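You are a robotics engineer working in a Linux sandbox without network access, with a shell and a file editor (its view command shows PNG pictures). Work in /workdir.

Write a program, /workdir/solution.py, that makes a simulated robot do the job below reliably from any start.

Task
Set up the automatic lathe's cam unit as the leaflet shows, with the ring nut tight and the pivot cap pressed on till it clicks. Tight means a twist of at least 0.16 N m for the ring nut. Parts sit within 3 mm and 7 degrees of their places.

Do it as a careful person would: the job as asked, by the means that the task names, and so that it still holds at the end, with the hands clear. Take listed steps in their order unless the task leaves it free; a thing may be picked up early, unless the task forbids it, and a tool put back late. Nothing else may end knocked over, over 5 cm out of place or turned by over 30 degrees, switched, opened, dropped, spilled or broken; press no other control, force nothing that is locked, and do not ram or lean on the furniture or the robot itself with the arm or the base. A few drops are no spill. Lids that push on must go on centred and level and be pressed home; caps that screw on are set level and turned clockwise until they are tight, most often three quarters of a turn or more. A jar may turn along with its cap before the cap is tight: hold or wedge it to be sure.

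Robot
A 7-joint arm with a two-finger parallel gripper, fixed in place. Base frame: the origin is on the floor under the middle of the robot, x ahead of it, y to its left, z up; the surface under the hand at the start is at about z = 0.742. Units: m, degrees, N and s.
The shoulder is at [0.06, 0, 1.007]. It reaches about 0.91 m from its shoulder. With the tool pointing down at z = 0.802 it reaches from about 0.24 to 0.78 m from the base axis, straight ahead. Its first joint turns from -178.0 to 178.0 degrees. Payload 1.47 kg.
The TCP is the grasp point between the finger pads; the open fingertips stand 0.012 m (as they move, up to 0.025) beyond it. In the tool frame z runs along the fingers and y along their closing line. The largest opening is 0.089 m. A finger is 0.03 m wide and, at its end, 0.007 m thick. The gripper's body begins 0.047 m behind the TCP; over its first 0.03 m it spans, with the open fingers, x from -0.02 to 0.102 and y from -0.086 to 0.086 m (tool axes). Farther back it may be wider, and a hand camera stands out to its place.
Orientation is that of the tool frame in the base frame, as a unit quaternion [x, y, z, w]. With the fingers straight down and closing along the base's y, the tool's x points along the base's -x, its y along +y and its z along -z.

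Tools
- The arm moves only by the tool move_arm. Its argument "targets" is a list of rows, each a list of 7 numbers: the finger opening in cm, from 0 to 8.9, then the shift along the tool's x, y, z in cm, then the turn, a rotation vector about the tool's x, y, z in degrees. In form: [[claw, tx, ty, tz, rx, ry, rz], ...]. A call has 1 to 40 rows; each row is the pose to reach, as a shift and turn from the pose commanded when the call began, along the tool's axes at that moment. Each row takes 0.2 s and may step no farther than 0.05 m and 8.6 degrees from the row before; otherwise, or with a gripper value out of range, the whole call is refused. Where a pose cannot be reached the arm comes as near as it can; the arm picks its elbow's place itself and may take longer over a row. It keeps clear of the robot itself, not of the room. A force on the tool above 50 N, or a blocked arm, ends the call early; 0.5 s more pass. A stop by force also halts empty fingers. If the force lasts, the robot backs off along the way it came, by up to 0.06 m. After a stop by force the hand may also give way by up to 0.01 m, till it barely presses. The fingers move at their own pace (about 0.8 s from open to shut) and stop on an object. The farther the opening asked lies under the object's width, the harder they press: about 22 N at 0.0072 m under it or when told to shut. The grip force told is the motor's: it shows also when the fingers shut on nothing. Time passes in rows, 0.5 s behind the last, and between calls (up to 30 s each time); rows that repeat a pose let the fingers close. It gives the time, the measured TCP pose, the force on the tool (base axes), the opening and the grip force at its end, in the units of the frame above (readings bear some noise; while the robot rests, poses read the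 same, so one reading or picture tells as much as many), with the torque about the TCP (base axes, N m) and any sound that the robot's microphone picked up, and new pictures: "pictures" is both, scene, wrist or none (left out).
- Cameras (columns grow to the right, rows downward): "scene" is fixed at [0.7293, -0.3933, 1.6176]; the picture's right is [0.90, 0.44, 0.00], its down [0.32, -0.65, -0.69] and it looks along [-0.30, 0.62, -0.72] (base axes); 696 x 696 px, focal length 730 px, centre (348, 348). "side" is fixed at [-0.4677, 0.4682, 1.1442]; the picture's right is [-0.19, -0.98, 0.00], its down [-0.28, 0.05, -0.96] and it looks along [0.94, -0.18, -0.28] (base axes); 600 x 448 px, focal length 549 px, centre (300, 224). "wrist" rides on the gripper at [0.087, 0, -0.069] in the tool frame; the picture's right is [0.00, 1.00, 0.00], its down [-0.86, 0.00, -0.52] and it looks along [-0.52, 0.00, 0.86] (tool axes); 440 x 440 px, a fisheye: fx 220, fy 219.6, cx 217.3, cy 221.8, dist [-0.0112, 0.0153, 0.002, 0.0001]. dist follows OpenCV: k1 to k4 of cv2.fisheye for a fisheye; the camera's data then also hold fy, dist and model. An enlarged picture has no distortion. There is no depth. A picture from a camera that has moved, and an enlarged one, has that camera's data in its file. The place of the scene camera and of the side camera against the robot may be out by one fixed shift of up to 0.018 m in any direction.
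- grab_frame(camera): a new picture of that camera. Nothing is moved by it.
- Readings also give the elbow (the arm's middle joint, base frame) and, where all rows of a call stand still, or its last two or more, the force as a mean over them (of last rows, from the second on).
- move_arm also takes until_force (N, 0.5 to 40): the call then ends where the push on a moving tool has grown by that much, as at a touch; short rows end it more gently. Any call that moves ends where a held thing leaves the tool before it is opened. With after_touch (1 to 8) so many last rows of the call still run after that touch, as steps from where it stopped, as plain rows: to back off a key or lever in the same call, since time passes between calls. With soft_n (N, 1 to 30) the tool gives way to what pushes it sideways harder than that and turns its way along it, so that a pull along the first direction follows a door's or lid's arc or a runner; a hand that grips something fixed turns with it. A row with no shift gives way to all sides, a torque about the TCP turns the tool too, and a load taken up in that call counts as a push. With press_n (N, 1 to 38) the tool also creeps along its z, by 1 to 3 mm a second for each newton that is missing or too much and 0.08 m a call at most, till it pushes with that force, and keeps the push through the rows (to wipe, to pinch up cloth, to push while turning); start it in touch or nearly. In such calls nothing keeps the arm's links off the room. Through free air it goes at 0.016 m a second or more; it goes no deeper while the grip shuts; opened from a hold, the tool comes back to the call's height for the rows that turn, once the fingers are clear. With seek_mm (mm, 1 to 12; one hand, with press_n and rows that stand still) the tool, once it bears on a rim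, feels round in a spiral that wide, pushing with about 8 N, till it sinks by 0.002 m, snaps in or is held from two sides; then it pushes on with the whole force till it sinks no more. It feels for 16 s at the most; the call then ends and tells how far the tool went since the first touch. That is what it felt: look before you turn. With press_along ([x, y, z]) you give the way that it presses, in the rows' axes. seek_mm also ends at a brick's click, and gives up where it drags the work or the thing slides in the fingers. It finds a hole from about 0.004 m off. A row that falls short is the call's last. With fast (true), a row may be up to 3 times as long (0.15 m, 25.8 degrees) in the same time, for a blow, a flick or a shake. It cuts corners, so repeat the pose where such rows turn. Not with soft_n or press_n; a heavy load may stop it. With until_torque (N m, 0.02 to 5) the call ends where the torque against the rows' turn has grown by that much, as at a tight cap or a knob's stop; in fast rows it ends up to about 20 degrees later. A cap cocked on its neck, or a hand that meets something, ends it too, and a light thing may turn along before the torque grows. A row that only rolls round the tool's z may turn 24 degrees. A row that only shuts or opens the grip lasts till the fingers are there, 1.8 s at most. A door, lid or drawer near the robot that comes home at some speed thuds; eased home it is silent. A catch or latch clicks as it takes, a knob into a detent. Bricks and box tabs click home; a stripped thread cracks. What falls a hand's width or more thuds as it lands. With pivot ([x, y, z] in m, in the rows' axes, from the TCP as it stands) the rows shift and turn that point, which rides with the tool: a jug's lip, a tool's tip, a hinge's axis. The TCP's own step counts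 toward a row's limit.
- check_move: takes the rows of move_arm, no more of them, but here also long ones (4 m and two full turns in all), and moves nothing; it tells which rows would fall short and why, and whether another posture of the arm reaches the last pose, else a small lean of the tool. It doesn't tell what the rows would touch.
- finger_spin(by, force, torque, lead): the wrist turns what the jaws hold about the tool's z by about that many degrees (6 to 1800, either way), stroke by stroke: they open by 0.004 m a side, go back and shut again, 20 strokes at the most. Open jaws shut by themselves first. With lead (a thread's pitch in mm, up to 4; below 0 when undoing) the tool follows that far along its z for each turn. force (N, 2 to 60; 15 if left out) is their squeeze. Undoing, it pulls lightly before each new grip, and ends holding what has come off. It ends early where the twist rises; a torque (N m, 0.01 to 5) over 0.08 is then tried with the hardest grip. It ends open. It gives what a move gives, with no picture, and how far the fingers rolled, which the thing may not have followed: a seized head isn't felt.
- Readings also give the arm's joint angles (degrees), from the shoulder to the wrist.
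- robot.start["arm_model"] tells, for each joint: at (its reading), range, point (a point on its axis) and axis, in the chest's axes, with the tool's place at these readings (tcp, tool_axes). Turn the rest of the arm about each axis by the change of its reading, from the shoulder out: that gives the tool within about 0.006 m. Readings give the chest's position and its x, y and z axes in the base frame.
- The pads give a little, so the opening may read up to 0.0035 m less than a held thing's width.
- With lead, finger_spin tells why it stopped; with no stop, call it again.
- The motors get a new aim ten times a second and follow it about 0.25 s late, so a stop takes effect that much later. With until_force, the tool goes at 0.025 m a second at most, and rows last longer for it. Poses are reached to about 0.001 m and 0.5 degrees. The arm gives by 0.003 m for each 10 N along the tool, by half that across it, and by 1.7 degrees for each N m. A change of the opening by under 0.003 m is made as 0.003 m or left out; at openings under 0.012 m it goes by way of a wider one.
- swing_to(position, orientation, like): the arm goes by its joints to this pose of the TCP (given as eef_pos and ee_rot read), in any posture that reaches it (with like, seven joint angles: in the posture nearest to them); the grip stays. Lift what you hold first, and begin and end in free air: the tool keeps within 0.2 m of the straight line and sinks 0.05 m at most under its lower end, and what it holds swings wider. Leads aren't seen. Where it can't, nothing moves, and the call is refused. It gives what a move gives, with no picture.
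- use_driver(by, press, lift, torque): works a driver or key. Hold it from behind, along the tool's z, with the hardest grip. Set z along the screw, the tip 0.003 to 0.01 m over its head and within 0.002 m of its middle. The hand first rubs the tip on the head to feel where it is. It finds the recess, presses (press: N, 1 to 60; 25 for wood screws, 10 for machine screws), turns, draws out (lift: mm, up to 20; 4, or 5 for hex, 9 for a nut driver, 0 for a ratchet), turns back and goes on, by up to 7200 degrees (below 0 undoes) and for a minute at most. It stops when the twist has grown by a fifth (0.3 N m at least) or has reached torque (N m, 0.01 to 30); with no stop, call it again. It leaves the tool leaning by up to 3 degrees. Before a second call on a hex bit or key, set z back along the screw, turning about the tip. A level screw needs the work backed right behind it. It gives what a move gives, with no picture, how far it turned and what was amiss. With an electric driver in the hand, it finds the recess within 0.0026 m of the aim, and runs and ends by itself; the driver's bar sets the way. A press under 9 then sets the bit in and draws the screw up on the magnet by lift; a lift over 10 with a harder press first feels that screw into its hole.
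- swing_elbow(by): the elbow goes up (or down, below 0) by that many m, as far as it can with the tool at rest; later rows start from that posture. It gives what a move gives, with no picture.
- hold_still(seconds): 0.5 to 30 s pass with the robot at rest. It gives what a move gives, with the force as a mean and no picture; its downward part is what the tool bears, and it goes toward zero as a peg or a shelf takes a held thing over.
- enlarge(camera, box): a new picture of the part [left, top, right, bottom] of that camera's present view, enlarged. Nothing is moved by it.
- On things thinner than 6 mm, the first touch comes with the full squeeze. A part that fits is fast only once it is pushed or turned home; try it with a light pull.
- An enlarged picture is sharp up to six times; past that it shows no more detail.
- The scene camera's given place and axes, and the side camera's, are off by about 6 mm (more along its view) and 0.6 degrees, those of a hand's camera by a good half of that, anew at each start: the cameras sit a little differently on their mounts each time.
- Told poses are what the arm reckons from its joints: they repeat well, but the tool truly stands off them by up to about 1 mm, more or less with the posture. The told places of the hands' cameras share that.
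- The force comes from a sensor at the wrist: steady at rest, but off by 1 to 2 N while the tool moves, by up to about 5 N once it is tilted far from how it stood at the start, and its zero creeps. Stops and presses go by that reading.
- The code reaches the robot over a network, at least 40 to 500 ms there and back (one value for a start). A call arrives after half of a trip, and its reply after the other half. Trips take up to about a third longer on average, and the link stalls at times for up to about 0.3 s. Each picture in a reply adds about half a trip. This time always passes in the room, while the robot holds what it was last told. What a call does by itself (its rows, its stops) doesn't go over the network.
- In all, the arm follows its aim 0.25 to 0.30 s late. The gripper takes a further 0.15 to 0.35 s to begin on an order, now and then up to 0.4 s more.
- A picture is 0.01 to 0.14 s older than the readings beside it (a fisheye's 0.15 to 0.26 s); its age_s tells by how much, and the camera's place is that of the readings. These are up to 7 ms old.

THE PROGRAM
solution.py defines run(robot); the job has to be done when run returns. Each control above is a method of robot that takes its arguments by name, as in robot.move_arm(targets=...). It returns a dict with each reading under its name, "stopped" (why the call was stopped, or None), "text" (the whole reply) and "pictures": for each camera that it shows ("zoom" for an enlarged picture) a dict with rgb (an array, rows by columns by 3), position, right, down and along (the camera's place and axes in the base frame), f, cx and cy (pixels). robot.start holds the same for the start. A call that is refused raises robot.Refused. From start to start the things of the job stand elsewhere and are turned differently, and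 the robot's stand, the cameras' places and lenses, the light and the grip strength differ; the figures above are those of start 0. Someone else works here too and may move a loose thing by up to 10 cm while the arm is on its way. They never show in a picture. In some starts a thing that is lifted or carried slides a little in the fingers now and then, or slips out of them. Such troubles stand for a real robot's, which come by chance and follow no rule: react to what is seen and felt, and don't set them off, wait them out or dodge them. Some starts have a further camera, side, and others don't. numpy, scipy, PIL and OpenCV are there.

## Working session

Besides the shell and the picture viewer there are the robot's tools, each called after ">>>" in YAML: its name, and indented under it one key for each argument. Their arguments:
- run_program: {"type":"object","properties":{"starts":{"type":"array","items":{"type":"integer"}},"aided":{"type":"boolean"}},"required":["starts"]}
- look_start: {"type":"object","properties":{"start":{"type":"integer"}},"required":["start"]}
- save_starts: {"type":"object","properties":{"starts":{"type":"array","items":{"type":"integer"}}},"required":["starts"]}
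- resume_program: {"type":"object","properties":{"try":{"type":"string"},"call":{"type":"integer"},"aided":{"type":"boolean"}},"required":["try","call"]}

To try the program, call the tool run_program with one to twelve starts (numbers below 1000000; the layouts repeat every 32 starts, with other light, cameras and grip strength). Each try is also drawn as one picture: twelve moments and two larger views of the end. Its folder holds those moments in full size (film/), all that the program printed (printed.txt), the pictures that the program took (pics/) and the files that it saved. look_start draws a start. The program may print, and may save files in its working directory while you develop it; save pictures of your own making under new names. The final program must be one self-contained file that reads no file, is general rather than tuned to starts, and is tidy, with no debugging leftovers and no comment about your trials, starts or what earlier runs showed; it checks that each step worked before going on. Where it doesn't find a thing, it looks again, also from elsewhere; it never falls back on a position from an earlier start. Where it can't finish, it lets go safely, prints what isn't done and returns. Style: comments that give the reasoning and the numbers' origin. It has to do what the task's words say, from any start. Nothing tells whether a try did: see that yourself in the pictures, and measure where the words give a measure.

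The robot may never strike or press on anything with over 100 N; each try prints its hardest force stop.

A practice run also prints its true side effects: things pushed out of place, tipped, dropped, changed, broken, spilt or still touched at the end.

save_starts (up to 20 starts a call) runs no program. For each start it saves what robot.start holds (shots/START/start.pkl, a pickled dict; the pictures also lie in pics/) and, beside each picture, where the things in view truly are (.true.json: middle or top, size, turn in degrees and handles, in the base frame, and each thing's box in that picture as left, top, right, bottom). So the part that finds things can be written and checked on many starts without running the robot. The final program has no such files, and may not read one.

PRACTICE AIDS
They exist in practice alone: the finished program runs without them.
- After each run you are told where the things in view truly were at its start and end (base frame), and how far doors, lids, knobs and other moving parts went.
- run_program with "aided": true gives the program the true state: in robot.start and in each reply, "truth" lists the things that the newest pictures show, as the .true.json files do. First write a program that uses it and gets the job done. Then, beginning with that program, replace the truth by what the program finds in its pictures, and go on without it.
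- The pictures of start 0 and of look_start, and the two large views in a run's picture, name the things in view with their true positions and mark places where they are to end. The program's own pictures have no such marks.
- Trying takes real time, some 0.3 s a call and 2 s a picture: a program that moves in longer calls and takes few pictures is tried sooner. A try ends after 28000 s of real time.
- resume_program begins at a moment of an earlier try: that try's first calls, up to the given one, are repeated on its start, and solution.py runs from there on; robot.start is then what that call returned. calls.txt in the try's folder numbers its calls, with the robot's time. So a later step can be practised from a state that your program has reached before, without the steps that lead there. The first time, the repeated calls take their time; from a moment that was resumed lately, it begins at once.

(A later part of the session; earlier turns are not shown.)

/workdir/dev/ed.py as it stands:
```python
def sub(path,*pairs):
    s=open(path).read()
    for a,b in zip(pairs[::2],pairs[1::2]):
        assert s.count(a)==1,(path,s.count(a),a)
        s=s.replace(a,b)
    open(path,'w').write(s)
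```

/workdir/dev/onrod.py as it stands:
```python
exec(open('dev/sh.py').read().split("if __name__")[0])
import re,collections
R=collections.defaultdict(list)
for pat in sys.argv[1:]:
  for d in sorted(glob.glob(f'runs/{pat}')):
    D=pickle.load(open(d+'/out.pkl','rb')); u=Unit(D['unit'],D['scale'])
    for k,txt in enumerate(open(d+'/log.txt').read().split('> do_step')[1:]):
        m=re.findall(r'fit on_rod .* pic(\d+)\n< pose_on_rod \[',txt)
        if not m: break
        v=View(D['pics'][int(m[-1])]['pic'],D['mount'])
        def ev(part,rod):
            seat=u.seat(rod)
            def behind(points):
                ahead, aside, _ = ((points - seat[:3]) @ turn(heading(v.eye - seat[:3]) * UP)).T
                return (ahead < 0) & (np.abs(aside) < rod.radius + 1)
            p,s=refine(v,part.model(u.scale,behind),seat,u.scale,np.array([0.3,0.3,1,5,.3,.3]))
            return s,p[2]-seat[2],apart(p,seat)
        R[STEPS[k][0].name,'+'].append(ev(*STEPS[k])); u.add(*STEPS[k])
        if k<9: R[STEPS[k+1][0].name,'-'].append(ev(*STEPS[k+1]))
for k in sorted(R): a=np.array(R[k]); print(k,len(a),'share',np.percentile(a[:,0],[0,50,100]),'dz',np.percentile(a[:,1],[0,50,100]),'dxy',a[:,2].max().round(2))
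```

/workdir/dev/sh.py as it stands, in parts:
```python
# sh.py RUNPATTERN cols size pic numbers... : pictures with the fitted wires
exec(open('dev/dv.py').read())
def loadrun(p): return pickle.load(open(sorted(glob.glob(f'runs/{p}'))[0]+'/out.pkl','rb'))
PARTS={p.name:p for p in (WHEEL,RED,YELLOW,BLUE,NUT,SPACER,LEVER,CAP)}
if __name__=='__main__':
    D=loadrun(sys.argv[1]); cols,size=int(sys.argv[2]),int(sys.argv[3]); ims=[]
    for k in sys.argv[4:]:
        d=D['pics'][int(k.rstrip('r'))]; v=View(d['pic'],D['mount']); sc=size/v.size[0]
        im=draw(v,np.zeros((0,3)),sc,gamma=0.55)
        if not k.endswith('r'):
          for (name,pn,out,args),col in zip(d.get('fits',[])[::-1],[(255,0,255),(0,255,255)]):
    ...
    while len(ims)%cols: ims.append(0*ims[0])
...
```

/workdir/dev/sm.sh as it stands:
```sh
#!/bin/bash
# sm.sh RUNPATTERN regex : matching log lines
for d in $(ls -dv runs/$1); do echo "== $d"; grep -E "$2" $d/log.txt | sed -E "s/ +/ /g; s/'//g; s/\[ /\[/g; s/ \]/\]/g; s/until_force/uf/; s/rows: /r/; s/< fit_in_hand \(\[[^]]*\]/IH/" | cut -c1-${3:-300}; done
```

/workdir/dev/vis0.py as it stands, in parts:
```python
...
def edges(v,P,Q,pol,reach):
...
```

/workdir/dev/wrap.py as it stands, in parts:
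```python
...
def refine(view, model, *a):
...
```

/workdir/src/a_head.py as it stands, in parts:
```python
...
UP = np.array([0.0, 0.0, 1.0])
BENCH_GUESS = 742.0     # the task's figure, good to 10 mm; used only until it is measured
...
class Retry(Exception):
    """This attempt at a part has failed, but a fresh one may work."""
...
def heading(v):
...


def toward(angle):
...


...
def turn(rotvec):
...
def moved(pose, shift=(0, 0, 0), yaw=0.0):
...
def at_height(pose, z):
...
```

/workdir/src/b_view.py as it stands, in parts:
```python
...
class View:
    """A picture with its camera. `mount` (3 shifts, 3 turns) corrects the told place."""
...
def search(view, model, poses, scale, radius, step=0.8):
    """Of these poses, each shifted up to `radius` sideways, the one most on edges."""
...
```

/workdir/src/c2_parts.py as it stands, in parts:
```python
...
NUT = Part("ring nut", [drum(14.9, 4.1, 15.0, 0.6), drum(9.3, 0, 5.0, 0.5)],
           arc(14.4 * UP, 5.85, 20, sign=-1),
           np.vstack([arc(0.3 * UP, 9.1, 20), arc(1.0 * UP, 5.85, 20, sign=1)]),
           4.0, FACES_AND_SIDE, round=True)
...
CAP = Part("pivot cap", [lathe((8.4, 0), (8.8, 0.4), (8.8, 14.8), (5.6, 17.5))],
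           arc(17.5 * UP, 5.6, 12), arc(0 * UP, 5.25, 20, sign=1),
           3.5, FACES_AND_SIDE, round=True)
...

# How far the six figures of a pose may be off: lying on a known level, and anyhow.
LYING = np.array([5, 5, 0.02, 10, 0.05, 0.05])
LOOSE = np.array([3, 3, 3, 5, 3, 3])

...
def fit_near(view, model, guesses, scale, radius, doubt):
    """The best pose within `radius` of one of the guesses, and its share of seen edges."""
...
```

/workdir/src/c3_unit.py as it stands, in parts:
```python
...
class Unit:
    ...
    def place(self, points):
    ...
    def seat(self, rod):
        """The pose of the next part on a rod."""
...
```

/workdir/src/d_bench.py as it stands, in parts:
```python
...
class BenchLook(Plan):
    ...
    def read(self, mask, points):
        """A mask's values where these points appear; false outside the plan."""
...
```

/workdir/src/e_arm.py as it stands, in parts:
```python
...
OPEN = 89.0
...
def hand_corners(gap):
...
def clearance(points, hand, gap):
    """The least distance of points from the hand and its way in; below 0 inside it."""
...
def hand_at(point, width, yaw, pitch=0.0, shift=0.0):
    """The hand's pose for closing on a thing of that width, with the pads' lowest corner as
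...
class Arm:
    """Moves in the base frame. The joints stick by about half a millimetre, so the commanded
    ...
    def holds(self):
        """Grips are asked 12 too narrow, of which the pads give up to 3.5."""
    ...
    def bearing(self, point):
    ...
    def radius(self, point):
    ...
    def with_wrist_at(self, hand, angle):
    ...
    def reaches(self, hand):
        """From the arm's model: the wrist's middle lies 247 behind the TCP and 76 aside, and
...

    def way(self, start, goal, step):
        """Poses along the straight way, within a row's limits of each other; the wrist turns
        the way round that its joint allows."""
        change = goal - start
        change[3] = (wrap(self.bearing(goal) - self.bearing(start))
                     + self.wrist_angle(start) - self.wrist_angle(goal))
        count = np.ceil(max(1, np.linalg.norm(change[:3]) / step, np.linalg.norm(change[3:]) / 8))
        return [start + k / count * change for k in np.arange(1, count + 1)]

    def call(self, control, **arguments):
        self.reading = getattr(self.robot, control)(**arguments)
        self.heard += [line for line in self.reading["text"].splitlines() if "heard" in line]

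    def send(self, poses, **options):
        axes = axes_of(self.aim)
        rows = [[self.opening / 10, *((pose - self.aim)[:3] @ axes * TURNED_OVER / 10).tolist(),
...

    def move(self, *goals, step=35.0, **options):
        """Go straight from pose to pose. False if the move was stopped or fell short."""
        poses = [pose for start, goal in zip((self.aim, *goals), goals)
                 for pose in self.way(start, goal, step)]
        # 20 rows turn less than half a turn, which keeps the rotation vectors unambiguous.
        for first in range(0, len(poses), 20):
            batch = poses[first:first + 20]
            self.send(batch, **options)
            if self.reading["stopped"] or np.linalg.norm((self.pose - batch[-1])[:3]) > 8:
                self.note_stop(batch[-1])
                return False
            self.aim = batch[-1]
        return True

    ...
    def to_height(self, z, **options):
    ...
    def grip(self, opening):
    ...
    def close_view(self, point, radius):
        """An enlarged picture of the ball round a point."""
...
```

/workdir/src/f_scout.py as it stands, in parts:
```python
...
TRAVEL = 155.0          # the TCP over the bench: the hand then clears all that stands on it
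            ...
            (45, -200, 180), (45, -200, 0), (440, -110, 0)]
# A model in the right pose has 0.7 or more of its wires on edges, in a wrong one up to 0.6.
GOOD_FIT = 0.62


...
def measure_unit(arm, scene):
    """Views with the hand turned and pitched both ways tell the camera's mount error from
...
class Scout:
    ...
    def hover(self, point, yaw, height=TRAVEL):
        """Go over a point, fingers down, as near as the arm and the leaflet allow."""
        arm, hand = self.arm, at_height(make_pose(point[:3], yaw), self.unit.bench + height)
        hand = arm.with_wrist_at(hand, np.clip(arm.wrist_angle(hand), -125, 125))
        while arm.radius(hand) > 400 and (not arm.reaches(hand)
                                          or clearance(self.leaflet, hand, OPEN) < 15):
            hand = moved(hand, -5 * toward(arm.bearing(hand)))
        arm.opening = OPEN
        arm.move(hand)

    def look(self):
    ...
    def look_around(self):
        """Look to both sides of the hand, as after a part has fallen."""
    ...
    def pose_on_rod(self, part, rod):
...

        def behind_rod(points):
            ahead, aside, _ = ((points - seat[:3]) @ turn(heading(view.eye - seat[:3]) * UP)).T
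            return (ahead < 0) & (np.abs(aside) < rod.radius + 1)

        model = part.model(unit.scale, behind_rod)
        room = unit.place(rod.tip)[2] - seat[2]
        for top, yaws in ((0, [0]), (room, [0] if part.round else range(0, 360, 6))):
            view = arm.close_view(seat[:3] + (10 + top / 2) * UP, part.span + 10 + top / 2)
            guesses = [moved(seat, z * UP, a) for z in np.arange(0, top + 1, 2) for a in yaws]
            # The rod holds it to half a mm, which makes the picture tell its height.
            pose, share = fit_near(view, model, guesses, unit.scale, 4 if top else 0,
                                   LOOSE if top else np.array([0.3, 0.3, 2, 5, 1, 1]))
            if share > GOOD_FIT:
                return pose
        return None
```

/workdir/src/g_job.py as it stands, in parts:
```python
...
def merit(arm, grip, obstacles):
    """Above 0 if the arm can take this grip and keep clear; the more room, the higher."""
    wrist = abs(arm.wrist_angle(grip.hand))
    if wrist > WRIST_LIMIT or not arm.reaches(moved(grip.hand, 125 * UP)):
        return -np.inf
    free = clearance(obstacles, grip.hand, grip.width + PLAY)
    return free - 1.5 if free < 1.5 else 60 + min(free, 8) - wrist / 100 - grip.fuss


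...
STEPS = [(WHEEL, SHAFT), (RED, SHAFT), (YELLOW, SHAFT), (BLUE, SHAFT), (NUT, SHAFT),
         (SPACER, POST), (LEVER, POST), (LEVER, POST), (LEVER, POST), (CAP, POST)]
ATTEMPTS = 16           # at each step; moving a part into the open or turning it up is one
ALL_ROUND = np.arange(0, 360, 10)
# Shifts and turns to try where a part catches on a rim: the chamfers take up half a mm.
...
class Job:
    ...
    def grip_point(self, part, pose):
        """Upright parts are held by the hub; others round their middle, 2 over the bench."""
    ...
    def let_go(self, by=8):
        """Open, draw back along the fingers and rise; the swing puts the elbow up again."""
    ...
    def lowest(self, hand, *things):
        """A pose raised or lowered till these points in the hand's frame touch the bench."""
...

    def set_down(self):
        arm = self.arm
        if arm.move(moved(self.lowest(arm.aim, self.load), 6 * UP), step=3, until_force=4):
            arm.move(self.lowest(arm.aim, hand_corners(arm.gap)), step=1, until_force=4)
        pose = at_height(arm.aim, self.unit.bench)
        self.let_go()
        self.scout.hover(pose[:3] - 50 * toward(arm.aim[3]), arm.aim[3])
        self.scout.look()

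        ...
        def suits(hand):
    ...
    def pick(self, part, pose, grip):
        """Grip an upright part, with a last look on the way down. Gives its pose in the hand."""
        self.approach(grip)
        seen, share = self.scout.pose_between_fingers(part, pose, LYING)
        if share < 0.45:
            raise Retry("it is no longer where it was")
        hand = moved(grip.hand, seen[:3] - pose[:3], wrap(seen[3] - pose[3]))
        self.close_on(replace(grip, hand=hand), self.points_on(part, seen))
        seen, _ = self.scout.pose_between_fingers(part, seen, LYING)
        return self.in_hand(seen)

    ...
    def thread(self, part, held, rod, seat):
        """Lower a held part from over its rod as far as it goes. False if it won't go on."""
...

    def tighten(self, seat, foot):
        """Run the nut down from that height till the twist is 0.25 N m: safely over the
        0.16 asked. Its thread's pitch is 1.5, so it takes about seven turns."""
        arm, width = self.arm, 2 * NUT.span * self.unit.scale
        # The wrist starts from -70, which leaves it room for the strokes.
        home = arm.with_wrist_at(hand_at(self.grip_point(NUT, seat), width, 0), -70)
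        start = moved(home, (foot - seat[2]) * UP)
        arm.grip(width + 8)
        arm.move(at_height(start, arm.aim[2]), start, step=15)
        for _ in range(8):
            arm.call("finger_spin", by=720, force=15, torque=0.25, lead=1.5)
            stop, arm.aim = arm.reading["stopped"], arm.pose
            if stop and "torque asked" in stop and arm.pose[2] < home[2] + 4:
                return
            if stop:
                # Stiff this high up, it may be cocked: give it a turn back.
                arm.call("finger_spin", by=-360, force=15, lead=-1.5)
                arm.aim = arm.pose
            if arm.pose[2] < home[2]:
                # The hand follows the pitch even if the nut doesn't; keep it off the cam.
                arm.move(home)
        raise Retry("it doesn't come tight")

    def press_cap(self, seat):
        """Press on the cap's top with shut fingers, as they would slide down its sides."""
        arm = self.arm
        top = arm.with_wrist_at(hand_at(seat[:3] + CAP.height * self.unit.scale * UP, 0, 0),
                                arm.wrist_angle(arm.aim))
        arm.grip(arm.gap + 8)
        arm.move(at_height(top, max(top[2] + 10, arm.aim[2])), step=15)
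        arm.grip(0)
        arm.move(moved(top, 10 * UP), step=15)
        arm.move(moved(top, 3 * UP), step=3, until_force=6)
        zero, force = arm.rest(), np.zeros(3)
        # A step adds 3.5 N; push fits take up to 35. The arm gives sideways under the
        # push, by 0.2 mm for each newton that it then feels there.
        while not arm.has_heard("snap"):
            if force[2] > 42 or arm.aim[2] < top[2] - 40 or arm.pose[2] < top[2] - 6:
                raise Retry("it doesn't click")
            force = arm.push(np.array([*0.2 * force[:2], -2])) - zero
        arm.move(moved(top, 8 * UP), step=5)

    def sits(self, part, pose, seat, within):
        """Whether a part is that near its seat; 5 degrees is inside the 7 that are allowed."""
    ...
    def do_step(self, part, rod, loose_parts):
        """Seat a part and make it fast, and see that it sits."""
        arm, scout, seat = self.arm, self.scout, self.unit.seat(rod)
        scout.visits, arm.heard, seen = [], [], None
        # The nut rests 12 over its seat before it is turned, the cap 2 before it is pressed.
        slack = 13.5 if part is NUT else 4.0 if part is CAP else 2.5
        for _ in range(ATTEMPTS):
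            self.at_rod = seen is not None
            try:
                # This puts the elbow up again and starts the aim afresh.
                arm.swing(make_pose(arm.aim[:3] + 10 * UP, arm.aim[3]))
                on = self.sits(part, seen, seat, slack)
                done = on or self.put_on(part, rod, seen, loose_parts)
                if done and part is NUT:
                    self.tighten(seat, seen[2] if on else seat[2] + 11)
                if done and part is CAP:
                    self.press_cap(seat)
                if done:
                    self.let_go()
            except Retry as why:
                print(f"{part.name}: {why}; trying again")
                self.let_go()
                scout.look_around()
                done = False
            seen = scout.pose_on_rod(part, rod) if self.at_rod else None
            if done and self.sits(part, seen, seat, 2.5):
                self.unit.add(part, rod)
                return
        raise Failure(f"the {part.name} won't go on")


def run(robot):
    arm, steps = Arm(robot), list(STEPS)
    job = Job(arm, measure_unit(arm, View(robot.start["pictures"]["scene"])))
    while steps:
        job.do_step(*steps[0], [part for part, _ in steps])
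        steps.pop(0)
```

View /workdir/view/sh.png

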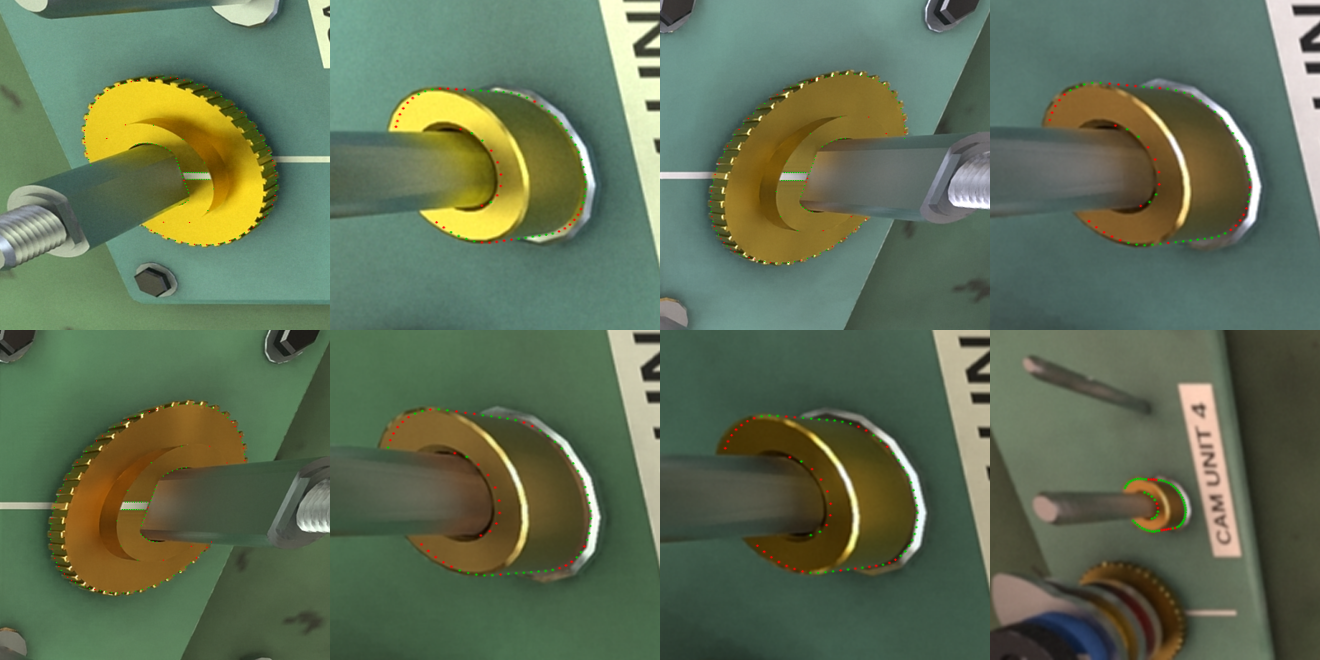

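```bash
cd /workdir && python - <<'EOF'
import sys; sys.path.insert(0,'dev')
from ed import sub
sub('dev/onrod.py','ahead, aside, _ =','ahead, aside, up =','return (ahead < 0) & (np.abs(aside) < rod.radius + 1)','return (ahead < 0) & (np.abs(aside) < rod.radius + 1) | (up < 2) & (part.round)','[0.3,0.3,1,5,.3,.3]','[0.3,0.3,2,5,1,1]')
EOF
python dev/onrod.py '01[89]*'
```

```text
('blue cam', '+') 7 share [0.91 0.96 0.97] dz [-0.08  0.07  0.68] dxy 0.96
('blue cam', '-') 7 share [0.17 0.21 0.27] dz [-1.33  0.61  1.56] dxy 0.49
('follower lever', '+') 21 share [0.73 0.9  0.98] dz [-1.09 -0.37  0.26] dxy 0.99
('follower lever', '-') 21 share [0.1  0.28 0.45] dz [-1.    0.32  1.52] dxy 0.5
('lever spacer', '+') 7 share [0.6  0.8  0.82] dz [-0.21  1.    2.59] dxy 0.68
('lever spacer', '-') 7 share [0.   0.   0.12] dz [-0.09  0.    0.  ] dxy 0.3
('pivot cap', '+') 7 share [0.97 0.97 1.  ] dz [-0.44  0.3   0.79] dxy 0.73
('pivot cap', '-') 7 share [0.15 0.18 0.2 ] dz [-0.87  0.7   2.23] dxy 0.59
('red cam', '+') 7 share [0.9  0.95 0.98] dz [0.43 0.66 0.88] dxy 0.63
('red cam', '-') 7 share [0.14 0.17 0.26] dz [-0.43  0.28  0.68] dxy 0.57
('ring nut', '+') 7 share [0.83 0.9  0.93] dz [-0.3   0.19  0.53] dxy 0.7
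('ring nut', '-') 7 share [0.1  0.15 0.19] dz [-0.97  0.54  1.14] dxy 0.45
('worm wheel', '+') 7 share [0.67 0.72 0.76] dz [0.22 0.89 1.21] dxy 0.53
('yellow cam', '+') 7 share [0.91 0.94 0.96] dz [-0.22  0.16  0.8 ] dxy 0.77
('yellow cam', '-') 7 share [0.11 0.15 0.26] dz [-1.99 -0.54  0.46] dxy 0.39
```

```bash
cd /workdir && sed -i 's/\[0.3,0.3,2,5,1,1\]/[0.3,0.3,0.7,5,.1,.1]/' dev/onrod.py && python dev/onrod.py '01[89]*'
```

```text
('blue cam', '+') 7 share [0.91 0.96 0.97] dz [-0.03  0.04  0.69] dxy 1.08
('blue cam', '-') 7 share [0.17 0.2  0.23] dz [-1.16  0.53  0.84] dxy 0.35
('follower lever', '+') 21 share [0.74 0.9  0.97] dz [-0.97 -0.33  0.22] dxy 0.99
('follower lever', '-') 21 share [0.11 0.26 0.45] dz [-0.37  0.22  1.27] dxy 0.41
('lever spacer', '+') 7 share [0.63 0.72 0.83] dz [-0.05  0.38  1.46] dxy 0.67
('lever spacer', '-') 7 share [0.  0.  0.1] dz [-0.02  0.    0.  ] dxy 0.28
('pivot cap', '+') 7 share [0.97 0.97 1.  ] dz [-0.4   0.21  0.78] dxy 0.65
('pivot cap', '-') 7 share [0.07 0.12 0.2 ] dz [-0.28 -0.02  0.61] dxy 0.56
('red cam', '+') 7 share [0.88 0.95 0.97] dz [0.27 0.67 0.91] dxy 0.65
('red cam', '-') 7 share [0.11 0.15 0.27] dz [-0.96 -0.31  0.41] dxy 0.52
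('ring nut', '+') 7 share [0.84 0.9  0.91] dz [-0.21  0.37  0.6 ] dxy 1.05
('ring nut', '-') 7 share [0.07 0.16 0.22] dz [-1.1  -0.08  1.05] dxy 0.38
('worm wheel', '+') 7 share [0.66 0.73 0.76] dz [-0.25  0.77  1.18] dxy 0.54
('yellow cam', '+') 7 share [0.91 0.94 0.95] dz [-0.25  0.16  0.82] dxy 0.75
('yellow cam', '-') 7 share [0.12 0.17 0.26] dz [-1.19 -0.19  0.03] dxy 0.73
```

```bash
cd /workdir && python - <<'EOF'
import sys; sys.path.insert(0,'dev')
from ed import sub
sub('src/e_arm.py',
'''    def way(self, start, goal, step):
        """Poses along the straight way, within a row's limits of each other; the wrist turns
        the way round that its joint allows."""
''','''    def drawn_in(self, hand, suits=lambda hand: True):
        """A far pose moved toward the shoulder till it is within reach and suits."""
        while self.radius(hand) > 400 and not (self.reaches(hand) and suits(hand)):
            hand = moved(hand, -2 * toward(self.bearing(hand)))
        return hand

    def way(self, start, goal, step):
        """Poses along the straightest way within reach, no more than a row apart; the wrist
        turns the way round that its joint allows."""
''',
'return [start + k / count * change for k in np.arange(1, count + 1)]','return [self.drawn_in(start + k / count * change) for k in np.arange(1, count + 1)]',
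'def move(self, *goals, step=35.0','def move(self, *goals, step=30.0',
'''        self.reading = getattr(self.robot, control)(**arguments)
''','''        try:
            self.reading = getattr(self.robot, control)(**arguments)
        except self.robot.Refused as why:
            raise Retry(f"the robot refuses ({why})") from why
''')
sub('src/f_scout.py',
'''# A model in the right pose has 0.7 or more of its wires on edges, in a wrong one up to 0.6.
GOOD_FIT = 0.62
''','''# A model in the right pose has 0.7 or more of its wires on edges. By chance it gets up to
# 0.45 in a given place, and up to 0.6 in the best place of a wide search.
FAIR_FIT, GOOD_FIT = 0.5, 0.62
''',
'''        while arm.radius(hand) > 400 and (not arm.reaches(hand)
                                          or clearance(self.leaflet, hand, OPEN) < 15):
            hand = moved(hand, -5 * toward(arm.bearing(hand)))
        arm.opening = OPEN
        arm.move(hand)
''','''        arm.opening = OPEN
        arm.move(arm.drawn_in(hand, lambda at: clearance(self.leaflet, at, OPEN) > 15))
''',
'''        def behind_rod(points):
            ahead, aside, _ = ((points - seat[:3]) @ turn(heading(view.eye - seat[:3]) * UP)).T
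            return (ahead < 0) & (np.abs(aside) < rod.radius + 1)

        model = part.model(unit.scale, behind_rod)
        room = unit.place(rod.tip)[2] - seat[2]
        for top, yaws in ((0, [0]), (room, [0] if part.round else range(0, 360, 6))):
            view = arm.close_view(seat[:3] + (10 + top / 2) * UP, part.span + 10 + top / 2)
            guesses = [moved(seat, z * UP, a) for z in np.arange(0, top + 1, 2) for a in yaws]
            # The rod holds it to half a mm, which makes the picture tell its height.
            pose, share = fit_near(view, model, guesses, unit.scale, 4 if top else 0,
                                   LOOSE if top else np.array([0.3, 0.3, 2, 5, 1, 1]))
            if share > GOOD_FIT:
                return pose
        return None
''','''        def hidden(points):
            # The foot of a small part is mirrored in the steel that it stands on.
            ahead, aside, up = ((points - seat[:3]) @ turn(heading(view.eye - seat[:3]) * UP)).T
            return (ahead < 0) & (np.abs(aside) < rod.radius + 1) | (up < 2) & part.round

        model = part.model(unit.scale, hidden)
        view = arm.close_view(seat[:3] + 10 * UP, part.span + 10)
        pose, share = refine(view, model, seat, unit.scale, SEATED)
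        if share > FAIR_FIT:
            return pose
        room = unit.place(rod.tip)[2] - seat[2]
        view = arm.close_view(seat[:3] + (10 + room / 2) * UP, part.span + 10 + room / 2)
        guesses = [moved(seat, z * UP, yaw) for z in np.arange(0, room + 1, 2)
                   for yaw in ([0] if part.round else range(0, 360, 6))]
        pose, share = fit_near(view, model, guesses, unit.scale, 4, LOOSE)
        return pose if share > GOOD_FIT else None
''')
sub('src/c2_parts.py',
'''# How far the six figures of a pose may be off: lying on a known level, and anyhow.
LYING = np.array([5, 5, 0.02, 10, 0.05, 0.05])
''','''# How far the six figures of a pose may be off: lying on a known level, on a rod, anyhow.
LYING = np.array([5, 5, 0.02, 10, 0.05, 0.05])
SEATED = np.array([0.3, 0.3, 0.7, 5, 0.1, 0.1])
''')
s=open('src/g_job.py').read()
a=s.index('    def tighten('); b=s.index('    def press_cap(')
s=s[:a]+'''    def tighten(self, seat, seen):
        """Run the nut down till the twist is 0.25 N m, safely over the 0.16 asked. Unless it
        was seen lower, it has 11 to go: about seven turns of its thread."""
        arm, width = self.arm, 2 * NUT.span * self.unit.scale
        to_go = 11.0 if seen is None else seen[2] - seat[2]
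        # A nut that has stuck on its way may be cocked, and gets a turn back first.
        bouts = [(-1, 0.5)] if seen is not None and to_go > SEAT_TOLERANCE else []
        # The wrist starts from -70, which leaves it room for the strokes.
        home = arm.with_wrist_at(hand_at(self.grip_point(NUT, seat), width, 0), -70)
        arm.grip(width + 8)
        arm.move(at_height(home, arm.aim[2]))
        for turns, torque in bouts + [(2, 0.25)] * 6:
            # The hand follows the pitch only roughly, so its height is set for each bout.
            arm.to_height(home[2] + max(to_go, 0), step=15)
            arm.call("finger_spin", by=360 * turns, force=15, torque=torque,
                     lead=THREAD_PITCH * turns / abs(turns))
            arm.aim, to_go = arm.pose, to_go - THREAD_PITCH * turns
            if turns > 0 and "torque asked" in (arm.reading["stopped"] or ""):
                return
        raise Retry("it doesn't come tight")

'''+s[b:]
a=s.index('def run(robot)')
s=s[:a]+'''def run(robot):
    arm, steps = Arm(robot), list(STEPS)
    try:
        job = Job(arm, measure_unit(arm, View(robot.start["pictures"]["scene"])))
        while steps:
            job.do_step(*steps[0], [part for part, _ in steps])
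            steps.pop(0)
    except (Failure, Retry) as why:
        # Each attempt ends with the hand empty and over all that stands on the bench.
        print(f"Stopped, as {why}. Not fitted: {', '.join(part.name for part, _ in steps)}.")
    else:
        print("All ten parts are seated, the ring nut is tight and the pivot cap has clicked.")
'''
open('src/g_job.py','w').write(s)
sub('src/g_job.py',
'not arm.reaches(moved(grip.hand, 125 * UP))','not arm.reaches(at_height(grip.hand, BENCH_GUESS + TRAVEL))',
'ALL_ROUND = np.arange','THREAD_PITCH = 1.5\nSEAT_TOLERANCE = 2.5    # a little inside the 3 that the task allows\nALL_ROUND = np.arange',
'''        if share < 0.45:
            raise''','''        if share < FAIR_FIT:
            raise''','''        if share < 0.45:
            return''','''        if share < FAIR_FIT:
            return''',
'4.0 if part is CAP else 2.5','4.0 if part is CAP else SEAT_TOLERANCE',
'self.tighten(seat, seen[2] if on else seat[2] + 11)','self.tighten(seat, seen if on else None)',
'self.sits(part, seen, seat, 2.5)','self.sits(part, seen, seat, SEAT_TOLERANCE)',
'''                self.let_go()
                scout.look_around()
                done = False''','''                if self.load is not None and arm.holds():
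                    self.lower_load()
                self.let_go()
                scout.look_around()
                done = False''',
'''    def set_down(self):
        arm = self.arm
        if arm.move(moved(self.lowest(arm.aim, self.load), 6 * UP), step=3, until_force=4):
            arm.move(self.lowest(arm.aim, hand_corners(arm.gap)), step=1, until_force=4)
        pose = at_height(arm.aim, self.unit.bench)
        self.let_go()
        self.scout.hover(pose[:3] - 50 * toward(arm.aim[3]), arm.aim[3])
''','''    def lower_load(self):
        """Go down till the load stands on something."""
        arm = self.arm
        if arm.move(moved(self.lowest(arm.aim, self.load), 6 * UP), step=3, until_force=4):
            arm.move(self.lowest(arm.aim, hand_corners(arm.gap)), step=1, until_force=4)

    def set_down(self):
        self.lower_load()
        hand = self.arm.aim
        self.let_go()
        self.scout.hover(hand[:3] - 50 * toward(hand[3]), hand[3])
''')
EOF
cat dev/drops.py | head -60; cat runs/019_start12/calls.txt | sed -n 50,60p | cut -c1-200
```

```text
# ======== drop experiment
def _run(robot):
    job = Job(robot); arm = job.arm
    job.measure_unit(); job.survey()
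    rng = np.random.default_rng(int(job.unit[0] * 10))
    def drop(part, rod):
        pose, look = job.find(part)
        points = job.surroundings(part, pose, look)
        plan = job.grip_for_seat(part, pose, points, rod)
        if plan is None:
            job.pick(part, pose, job.any_grip(part, pose, points)); job.lay_down(part); return True
        grip, seat = plan
        job.pick(part, pose, grip)
        job.carry_to_open_spot(part)
        at, yaw, _ = job.hand_pose(part, seat, grip)
        z = job.bench + 110 + job.held[0][2]
        arm.to_height(z, step=20)
        poses = arm.rows_to(np.array([*at[:2], z]), yaw, 0, 25)
        k = int(rng.integers(1, len(poses) + 1)); poses = poses[:k + 3]
        axes = tool_axes(arm.yaw, arm.lean)
        rows = [[(arm.opening if i < k - 2 else arm.gap + 5) / 10, *(axes.T @ (p - arm.position) / 10).tolist(), *rotvec_of(axes.T @ tool_axes(y, l)).tolist()] for i, (p, y, l) in enumerate(poses)]
        rows[-1][0] = (arm.gap + 5) / 10
        arm.call('move_arm', targets=rows + rows[-1:] * 3)
        arm.take_reading_as_command(); frm = poses[k - 1][0]; job.held = None
        arm.opening = OPEN
        job.hover(placed((40, -40, 0), job.unit, 1), arm.yaw, 215)
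        job.look()
        c = [t for t in robot.truth if t['name'].replace('plate ', '') == part.name and not any(np.linalg.norm(np.array(t['centre']) - o) < .004 for o in old)]
        if not c: log('DROP', part.name, 'unseen'); return False
        t = min(c, key=lambda t: apart(1000 * np.array(t['centre']), frm)); p = 1000 * np.array(t['centre'])
        rel = lambda p: ((p - job.unit[:3]) @ axes_of(job.unit) + (job.unit[2] - job.bench) * UP).round()
        ok = t['tilt'] < 2 and p[2] - job.bench < 12
        log('DROP', part.name, 'from', rel(frm)[:2], 'to', rel(p), 'tilt', t['tilt'], 'OK' if ok else f'pic{len(PICS)}')
        if not ok:
            for a, h in ((0, TRAVEL), (100, 135), (-100, 135)):
                job.hover(p, arm.bearing(p) + a, h)
                arm.close_view(p, part.span + 14); job.look()
        return ok
    for part, rod in STEPS:
        ok = True
        try:
            for _ in range(1 if rod == 'shaft' and rng.random() < .5 else 2):
                job.arm.opening = OPEN; job.hover(placed((40, -40, 0), job.unit, 1), arm.yaw, 215); job.look()
                old = [np.array(t['centre']) for t in robot.truth]
                ok = drop(part, rod)
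                if not ok: break
            if ok and part not in (NUT, CAP) and job.put_on(part, rod): job.stacks[rod].append(part)
        except (Retry, Failure) as why:
            log('DROP', part.name, repr(why)); job.let_go()
50 84.1 s move_arm
51 86.0 s move_arm
52 87.3 s hold_still
53 87.7 s enlarge
54 90.0 s move_arm
55 91.7 s move_arm
56 93.3 s move_arm
57 96.2 s move_arm
58 97.6 s hold_still
59 98.0 s grab_frame
60 103.3 s move_arm
```

```bash
cd /workdir && cat > dev/drops.py <<'EOF'

# ======== drop experiment: the fingers are opened on the way to the rod
SEED, DROPS = 1, 1
def _run(robot):
    arm, steps = Arm(robot), list(STEPS)
    job = Job(arm, measure_unit(arm, View(robot.start["pictures"]["scene"])))
    rng = np.random.default_rng(SEED + int(robot.start["pictures"]["scene"]["rgb"].sum()))
    def hook(name, k):
        who = [f.name for f in traceback.extract_stack()]
        if name == 'move_arm' and G['left'] > 0 and job.at_rod and 'carry' in who and 'carry_into_the_open' not in who and 'until_force' not in k:
            G['left'] -= 1
            rows = [list(r) for r in k['targets']]; n = len(rows); i = int(rng.integers(max(n - 6, 0), n))
            rows += [list(rows[-1]) for _ in range(10)]
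            for r in rows[i:i + 5]: r[0] = (arm.gap + 6) / 10
            robot.lost = 'SLIP*', G['part'].name, arm.aim[:3]
            return dict(k, targets=rows)
        return k
    G['hook'] = hook; failed = []
    while steps:
        G['left'] = DROPS
        try:
            if not (steps[0][0] in (NUT, CAP) and steps[0][1] in failed): job.do_step(*steps[0], [part for part, _ in steps])
        except (Failure, Retry) as e: _print('FAILURE', e); failed.append(steps[0][1])
        steps.pop(0)
_print = print
def print(*a, **k):
    if k or 'trying again' not in a[0]: _print(*a, **k)
EOF
cat src/*.py dev/wrap.py dev/drops.py > solution.py
```

```text
(no output)
```

>>> run_program:
  starts: [0,2,4,5]
  aided: true

```text
start 0: the program ran to its end; ended at 1211 s after 912 calls; force stops 0; side effects: cu spacer on the floor; picture: runs/020_start0/film.png
truly, at the start (base frame, m): worm wheel middle [0.551, 0.414, 0.75], turned 55.0 degrees; red plate cam middle [0.262, 0.526, 0.749], turned 115.0 degrees; yellow plate cam middle [0.368, 0.655, 0.749], turned -22.0 degrees; blue plate cam middle [0.331, 0.276, 0.749], turned 8.0 degrees; lever spacer middle [0.259, 0.257, 0.75], turned -43.0 degrees; follower lever middle [0.411, 0.207, 0.749], turned 77.0 degrees; follower lever middle [0.593, 0.123, 0.749], turned 12.0 degrees; follower lever middle [0.784, 0.131, 0.749], turned -10.0 degrees; ring nut middle [0.644, 0.189, 0.749], turned -42.0 degrees; pivot cap middle [0.49, 0.193, 0.75], turned 155.0 degrees
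truly, at the end (base frame, m): worm wheel middle [0.538, 0.298, 0.769], turned -39.0 degrees; red plate cam middle [0.535, 0.307, 0.822], turned -40.0 degrees; yellow plate cam middle [0.368, 0.655, 0.749], turned -22.0 degrees; blue plate cam middle [0.331, 0.276, 0.749], turned 8.0 degrees; lever spacer middle [-0.252, 0.711, 0.011], turned 39.0 degrees; follower lever middle [0.411, 0.207, 0.749], turned 77.0 degrees; follower lever middle [0.593, 0.123, 0.749], turned 12.0 degrees; follower lever middle [0.784, 0.131, 0.749], turned -10.0 degrees; ring nut middle [0.644, 0.189, 0.749], turned -42.0 degrees; pivot cap middle [0.49, 0.193, 0.75], turned 155.0 degrees; leaflet middle [0.703, 0.507, 0.873], turned -34.0 degrees
FAILURE the red cam is nowhere to be seen
FAILURE the yellow cam is nowhere to be seen
FAILURE the blue cam is nowhere to be seen
FAILURE the lever spacer is nowhere to be seen
FAILURE the follower lever is nowhere to be seen
FAILURE the follower lever is nowhere to be seen
FAILURE the follower lever is nowhere to be seen

start 2: the program ran to its end; ended at 1601 s after 884 calls; force stops 0; side effects: none; picture: runs/020_start2/film.png
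truly, at the start (base frame, m): worm wheel middle [0.287, 0.522, 0.749], turned 34.0 degrees; red plate cam middle [0.395, 0.315, 0.749], turned 93.0 degrees; yellow plate cam middle [0.315, 0.623, 0.749], turned -26.0 degrees; blue plate cam middle [0.161, 0.631, 0.749], turned -167.0 degrees; lever spacer middle [0.442, 0.235, 0.749], turned 55.0 degrees; follower lever middle [0.509, 0.278, 0.749], turned -17.0 degrees; follower lever middle [0.78, 0.26, 0.749], turned 25.0 degrees; follower lever middle [0.703, 0.36, 0.749], turned 159.0 degrees; ring nut middle [0.373, 0.509, 0.749], turned -124.0 degrees; pivot cap middle [0.613, 0.212, 0.75], turned -124.0 degrees
truly, at the end (base frame, m): worm wheel middle [0.459, 0.486, 0.769], turned -42.0 degrees; red plate cam middle [0.456, 0.494, 0.785], turned -45.0 degrees; yellow plate cam middle [0.463, 0.49, 0.8], turned -41.0 degrees; blue plate cam middle [0.459, 0.488, 0.815], turned -39.0 degrees; lever spacer middle [0.479, 0.429, 0.769], turned 99.0 degrees; follower lever middle [0.473, 0.434, 0.785], turned -40.0 degrees; follower lever middle [0.473, 0.434, 0.815], turned -39.0 degrees; follower lever middle [0.473, 0.435, 0.8], turned -40.0 degrees; ring nut middle [0.458, 0.486, 0.831], turned -24.0 degrees; pivot cap middle [0.479, 0.43, 0.833], turned -93.0 degrees; leaflet middle [0.544, 0.666, 0.869], turned -28.0 degrees

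start 4: the program ran to its end; ended at 1517 s after 861 calls; force stops 0; side effects: none; picture: runs/020_start4/film.png
truly, at the start (base frame, m): worm wheel middle [0.554, 0.424, 0.744], turned -75.0 degrees; red plate cam middle [0.236, 0.557, 0.744], turned -134.0 degrees; yellow plate cam middle [0.391, 0.54, 0.744], turned 5.0 degrees; blue plate cam middle [0.285, 0.337, 0.744], turned -141.0 degrees; lever spacer middle [0.31, 0.445, 0.744], turned -66.0 degrees; follower lever middle [0.413, 0.193, 0.744], turned 121.0 degrees; follower lever middle [0.562, 0.118, 0.744], turned -95.0 degrees; follower lever middle [0.595, 0.273, 0.744], turned 38.0 degrees; ring nut middle [0.589, 0.356, 0.744], turned -17.0 degrees; pivot cap middle [0.224, 0.385, 0.745], turned -162.0 degrees
truly, at the end (base frame, m): worm wheel middle [0.455, 0.4, 0.763], turned -48.0 degrees; red plate cam middle [0.452, 0.408, 0.779], turned -47.0 degrees; yellow plate cam middle [0.459, 0.404, 0.794], turned -47.0 degrees; blue plate cam middle [0.456, 0.401, 0.81], turned -48.0 degrees; lever spacer middle [0.467, 0.342, 0.763], turned 117.0 degrees; follower lever middle [0.462, 0.347, 0.779], turned -47.0 degrees; follower lever middle [0.462, 0.347, 0.81], turned -47.0 degrees; follower lever middle [0.462, 0.347, 0.794], turned -48.0 degrees; ring nut middle [0.455, 0.399, 0.825], turned -165.0 degrees; pivot cap middle [0.467, 0.342, 0.827], turned -41.0 degrees; leaflet middle [0.657, 0.611, 0.869], turned -54.0 degrees

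start 5: the program ran to its end; ended at 2862 s after 1650 calls; force stops 0; side effects: none; picture: runs/020_start5/film.png
truly, at the start (base frame, m): worm wheel middle [0.455, 0.501, 0.752], turned -102.0 degrees; red plate cam middle [0.334, 0.595, 0.751], turned 28.0 degrees; yellow plate cam middle [0.157, 0.44, 0.751], turned 151.0 degrees; blue plate cam middle [0.359, 0.292, 0.751], turned -94.0 degrees; lever spacer middle [0.389, 0.11, 0.752], turned 151.0 degrees; follower lever middle [0.52, 0.071, 0.751], turned 48.0 degrees; follower lever middle [0.467, 0.19, 0.751], turned 177.0 degrees; follower lever middle [0.627, 0.197, 0.751], turned 139.0 degrees; ring nut middle [0.184, 0.651, 0.751], turned 125.0 degrees; pivot cap middle [0.314, 0.389, 0.753], turned -113.0 degrees
truly, at the end (base frame, m): worm wheel middle [0.421, 0.409, 0.772], turned -50.0 degrees; red plate cam middle [0.42, 0.417, 0.789], turned -50.0 degrees; yellow plate cam middle [0.426, 0.412, 0.805], turned -50.0 degrees; blue plate cam middle [0.422, 0.41, 0.821], turned -48.0 degrees; lever spacer middle [0.39, 0.315, 0.753], turned 116.0 degrees; follower lever middle [0.41, 0.248, 0.753], turned -79.0 degrees; follower lever middle [0.426, 0.353, 0.778], turned -49.0 degrees; follower lever middle [0.627, 0.197, 0.751], turned 139.0 degrees; ring nut middle [0.421, 0.409, 0.837], turned 29.0 degrees; pivot cap middle [0.314, 0.389, 0.753], turned -113.0 degrees; leaflet middle [0.616, 0.607, 0.88], turned -46.0 degrees
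FAILURE the lever spacer won't go on
FAILURE the hand can't get at the follower lever on its rod
FAILURE the follower lever won't go on
```

```bash
cd /workdir && dev/sm.sh '020_start[24]' '^!|SLIP|TURNED|do_step|pose_on_rod \[' 130 | grep -v "not in the fingers" | sed -E 's/> do_step/\n>/' | tr '\n' '|' | sed 's/||/\n/g'
```

```text
== runs/020_start2
> worm wheel|SLIP* worm wheel from [-74. -116. 63.] to [-1. -0. 28.] tilt 0 #59|< pose_on_rod [458.76 485.52 760.28 320.66 0.07 -0.13]|< pose_on_rod [458.84 485.44 760.19 320.68 0.09 -0.15]
> red cam|SLIP* red cam from [-22. -130. 61.] to [-88. -101. 8.] tilt 180 #97|TURNED red cam from [11. -127. 54.] to [-7. -120. 8.] tilt 0 #128|< pose_on_rod [458.3 485.31 777.1 320.55 0.1 0.01]
> yellow cam|SLIP* yellow cam from [-146. -66. 60.] to [-48. -23. 25.] tilt 5 #188|< pose_on_rod [458.95 485.55 792.63 320.26 0.08 0.04]
> blue cam|SLIP* blue cam from [-145. -38. 60.] to [-236. -52. 8.] tilt 0 #272|< pose_on_rod [459.18 485.55 807.89 320.4 0.1 0.03]
> ring nut|SLIP* ring nut from [-38. -101. 61.] to [-47. -21. 23.] tilt 180 #356|! put_on Retry("the hand cant get at it") #372|TURNED ring nut from [-69. -119. 32.] to [-45. -113. 15.] tilt 90 #424|TURNED ring nut from [25. -138. 28.] to [41. -139. 8.] tilt 0 #449|< pose_on_rod [458.94 485.28 823.13 318.55 0.01 0.06]
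> lever spacer|SLIP* lever spacer from [73. -104. 90.] to [68. -84. 8.] tilt 0 #513|< pose_on_rod [478.91 429.18 759.99 321.66 -0.01 0.01]
> follower lever|SLIP* follower lever from [46. -154. 58.] to [47. -110. 8.] tilt 0 #577|< pose_on_rod [479.76 429.41 776.59 320.41 -0. 0.01]
> follower lever|SLIP* follower lever from [118. -157. 58.] to [72. -98. 8.] tilt 170 #660|TURNED follower lever from [-16. -161. 54.] to [-4. -172. 8.] tilt 0 #690|< pose_on_rod [479.26 429.8 791.8 320.38 0.03 0.]
> follower lever|SLIP* follower lever from [160. -159. 57.] to [100. -181. 8.] tilt 0 #768|< pose_on_rod [479.54 429.52 806.94 320.71 -0.02 0.01]
> pivot cap|SLIP* pivot cap from [91. -101. 82.] to [105. -92. 9.] tilt 0 #830|< pose_on_rod [479.29 429.2 823.46 321.11 -0. -0.08]|== runs/020_start4
> worm wheel|SLIP* worm wheel from [-86. 88. 64.] to [-83. 71. 8.] tilt 180 #59|TURNED worm wheel from [-113. -128. 54.] to [-127. -133. 8.] tilt 0 #89|< pose_on_rod [454.82 400.82 753.97 312.38 -0.22 -0.18]
> red cam|SLIP* red cam from [-177. -28. 60.] to [-91. -66. 8.] tilt 180 #147|TURNED red cam from [262. 2. 54.] to [274. 2. 8.] tilt 0 #178|< pose_on_rod [454.16 400.43 771.11 312.88 -0.12 -0.08]
> yellow cam|SLIP* yellow cam from [-109. -26. 61.] to [-100. -67. 8.] tilt 180 #235|TURNED yellow cam from [-113. 45. 54.] to [-130. 39. 8.] tilt 0 #266|< pose_on_rod [454.67 399.98 786.82 313.49 0.15 0.07]
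> blue cam|SLIP* blue cam from [13. -128. 61.] to [1. 1. 74.] tilt 0 #327|< pose_on_rod [454.78 399.7 802.16 311.55 0.16 -0.01]|< pose_on_rod [454.92 399.75 802.25 311.58 0.16 -0.01]
> ring nut|SLIP* ring nut from [-17. 82. 85.] to [-13. 75. 8.] tilt 0 #366|< pose_on_rod [454.72 399.75 817.4 311.5 0.02 0.05]
> lever spacer|SLIP* lever spacer from [10. -104. 70.] to [32. -111. 10.] tilt 90 #438|< pose_on_rod [467.31 342.19 754.51 312.06 0.04 0.01]
> follower lever|< pose_on_rod [467.56 342.74 770.32 312.87 0.02 0.03]
> follower lever|SLIP* follower lever from [1. -152. 57.] to [44. -31. 43.] tilt 0 #587|SLIP* follower lever from [180. -154. 58.] to [62. -109. 8.] tilt 170 #608|TURNED follower lever from [158. -157. 54.] to [152. -153. 8.] tilt 0 #639|< pose_on_rod [467.08 342.83 785.65 312.69 0.03 0.03]
> follower lever|SLIP* follower lever from [186. -151. 57.] to [48. -122. 8.] tilt 0 #696|< pose_on_rod [467.11 342.89 800.89 313.07 0.01 -0.02]
> pivot cap|TURNED pivot cap from [62. -127. 29.] unseen #789|TURNED pivot cap from [62. -127. 29.] unseen #793|TURNED pivot cap from [62. -127. 29.] unseen #797|TURNED pivot cap from [5. -133. 29.] to [27. -133. 9.] tilt 0 #815|< pose_on_rod [467.26 341.83 817.65 312.96 0.06 -0.07]|
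```

```bash
cd /workdir && dev/sm.sh '020_start0' '^[<>!]|SLIP|TURNED|fit on_rod' 150 | awk '/do_step red/{p=1} p' | head -40
```

```text
> do_step red cam
> put_on red cam None
< look red cam[-363. -6.] pic20
< examine ([263.08 534.14 740.57 114.65 0.07 0.12] 0.98 red cam)
< find (red cam[-363. -6.] [263.08 534.14 740.57 114.65 0.07 0.12])
> approach G([263.1 534.2 772. 124.6 0. 0.],30.8)
< pick [-0.54 -0.12 -31.28 -9.92 0. 0.]
< held_now [-0.24 0.01 -31.28 -9.85 0. 0.]
! put_on Retry(it is not in the fingers) #92
SLIP* red cam from [-117. -4. 60.] to [-9. 4. 81.] tilt 15 #97
< look blue cam[-139. -154.], pivot cap[33. -111.], follower lever[155. -96.], follower lever[-37. -152.], ring nut[151. -11.], ?[-52. 5.], ?[-27. 39.
< look blue cam[-140. -156.], pivot cap[32. -111.], lever spacer[-182. -215.], follower lever[-38. -151.], ?[25. -31.], ?[38. 14.] pic26
 fit on_rod ([538.79 298.15 776.22 319.5 0.02 0.] 0.19) pic27
 fit on_rod ([538.28 296.32 774.3 441.39 2.25 -1.43] 0.48) pic28
< pose_on_rod None
> put_on red cam None
< look pivot cap[33. -111.], ?[-39. -0.], follower lever[156. -96.], ring nut[152. -12.], ?[-22. 32.], ?[-55. 14.] pic29
< look pivot cap[33. -110.], follower lever[155. -96.], ring nut[153. -12.], ?[12. -41.], ?[36. -6.] pic30
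< look pivot cap[33. -111.], ?[-33. 6.], follower lever[155. -96.], ring nut[153. -12.], ?[-16. 36.], ?[-49. 17.] pic31
< look pivot cap[33. -111.], ?[-47. -13.], follower lever[155. -95.], ring nut[152. -13.], ?[-24. -39.], ?[-45. 14.] pic32
< look pivot cap[33. -111.], follower lever[154. -97.], ring nut[152. -12.], ?[-7. 24.] pic33
< look pivot cap[32. -111.], follower lever[154. -97.], ring nut[154. -12.], ?[22. -37.], ?[34. 9.] pic34
< look pivot cap[33. -110.], follower lever[154. -96.], ring nut[153. -12.], ?[7. -46.], ?[37. -8.] pic35
< look pivot cap[33. -110.], ?[-29. 14.], follower lever[154. -97.], ring nut[152. -12.], ?[-14. 38.], ?[-48. 17.] pic36
< look pivot cap[33. -111.], ?[-37. 4.], follower lever[155. -96.], ring nut[152. -12.], ?[-19. 34.], ?[-55. 14.] pic37
< look pivot cap[33. -110.], ?[-47. -11.], follower lever[156. -95.], ring nut[152. -12.], ?[-25. -38.], ?[-46. 15.] pic38
< look pivot cap[33. -111.], follower lever[155. -97.], ring nut[153. -12.], ?[0. 18.] pic39
< look pivot cap[32. -111.], follower lever[154. -96.], ring nut[153. -13.], ?[22. -38.], ?[35. 8.] pic40
< look pivot cap[32. -111.], follower lever[154. -96.], ring nut[153. -13.], ?[9. -49.], ?[37. -9.] pic41
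< look pivot cap[33. -111.], ?[-30. 15.], follower lever[155. -97.], ring nut[153. -12.], ?[-13. 39.] pic42
< look pivot cap[33. -111.], ?[-37. 5.], follower lever[155. -96.], ring nut[152. -12.], ?[-19. 34.], ?[-55. 14.] pic43
< look pivot cap[32. -110.], ?[-46. -11.], follower lever[156. -95.], ring nut[152. -13.], ?[-24. -38.], ?[-46. 15.] pic44
< look pivot cap[33. -111.], follower lever[154. -96.], ring nut[153. -12.], ?[-6. 23.] pic45
< look pivot cap[32. -111.], follower lever[154. -97.], ring nut[153. -12.], ?[22. -37.], ?[31. 11.] pic46
< look pivot cap[32. -111.], follower lever[154. -96.], ring nut[152. -13.], ?[6. -47.], ?[37. -9.] pic47
< look pivot cap[33. -111.], ?[-29. 14.], follower lever[155. -97.], ring nut[152. -12.], ?[-13. 38.], ?[-47. 18.] pic48
< look pivot cap[33. -111.], ?[-37. 4.], follower lever[155. -97.], ring nut[152. -12.], ?[-19. 34.], ?[-56. 14.] pic49
< look pivot cap[33. -110.], ?[-47. -10.], follower lever[155. -96.], ring nut[152. -12.], ?[-25. -38.], ?[-46. 16.] pic50
< look pivot cap[32. -111.], follower lever[154. -97.], ring nut[153. -12.], ?[1. 17.] pic51
< look pivot cap[33. -110.], follower lever[154. -97.], ring nut[153. -12.], ?[21. -38.], ?[35. 8.] pic52
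```

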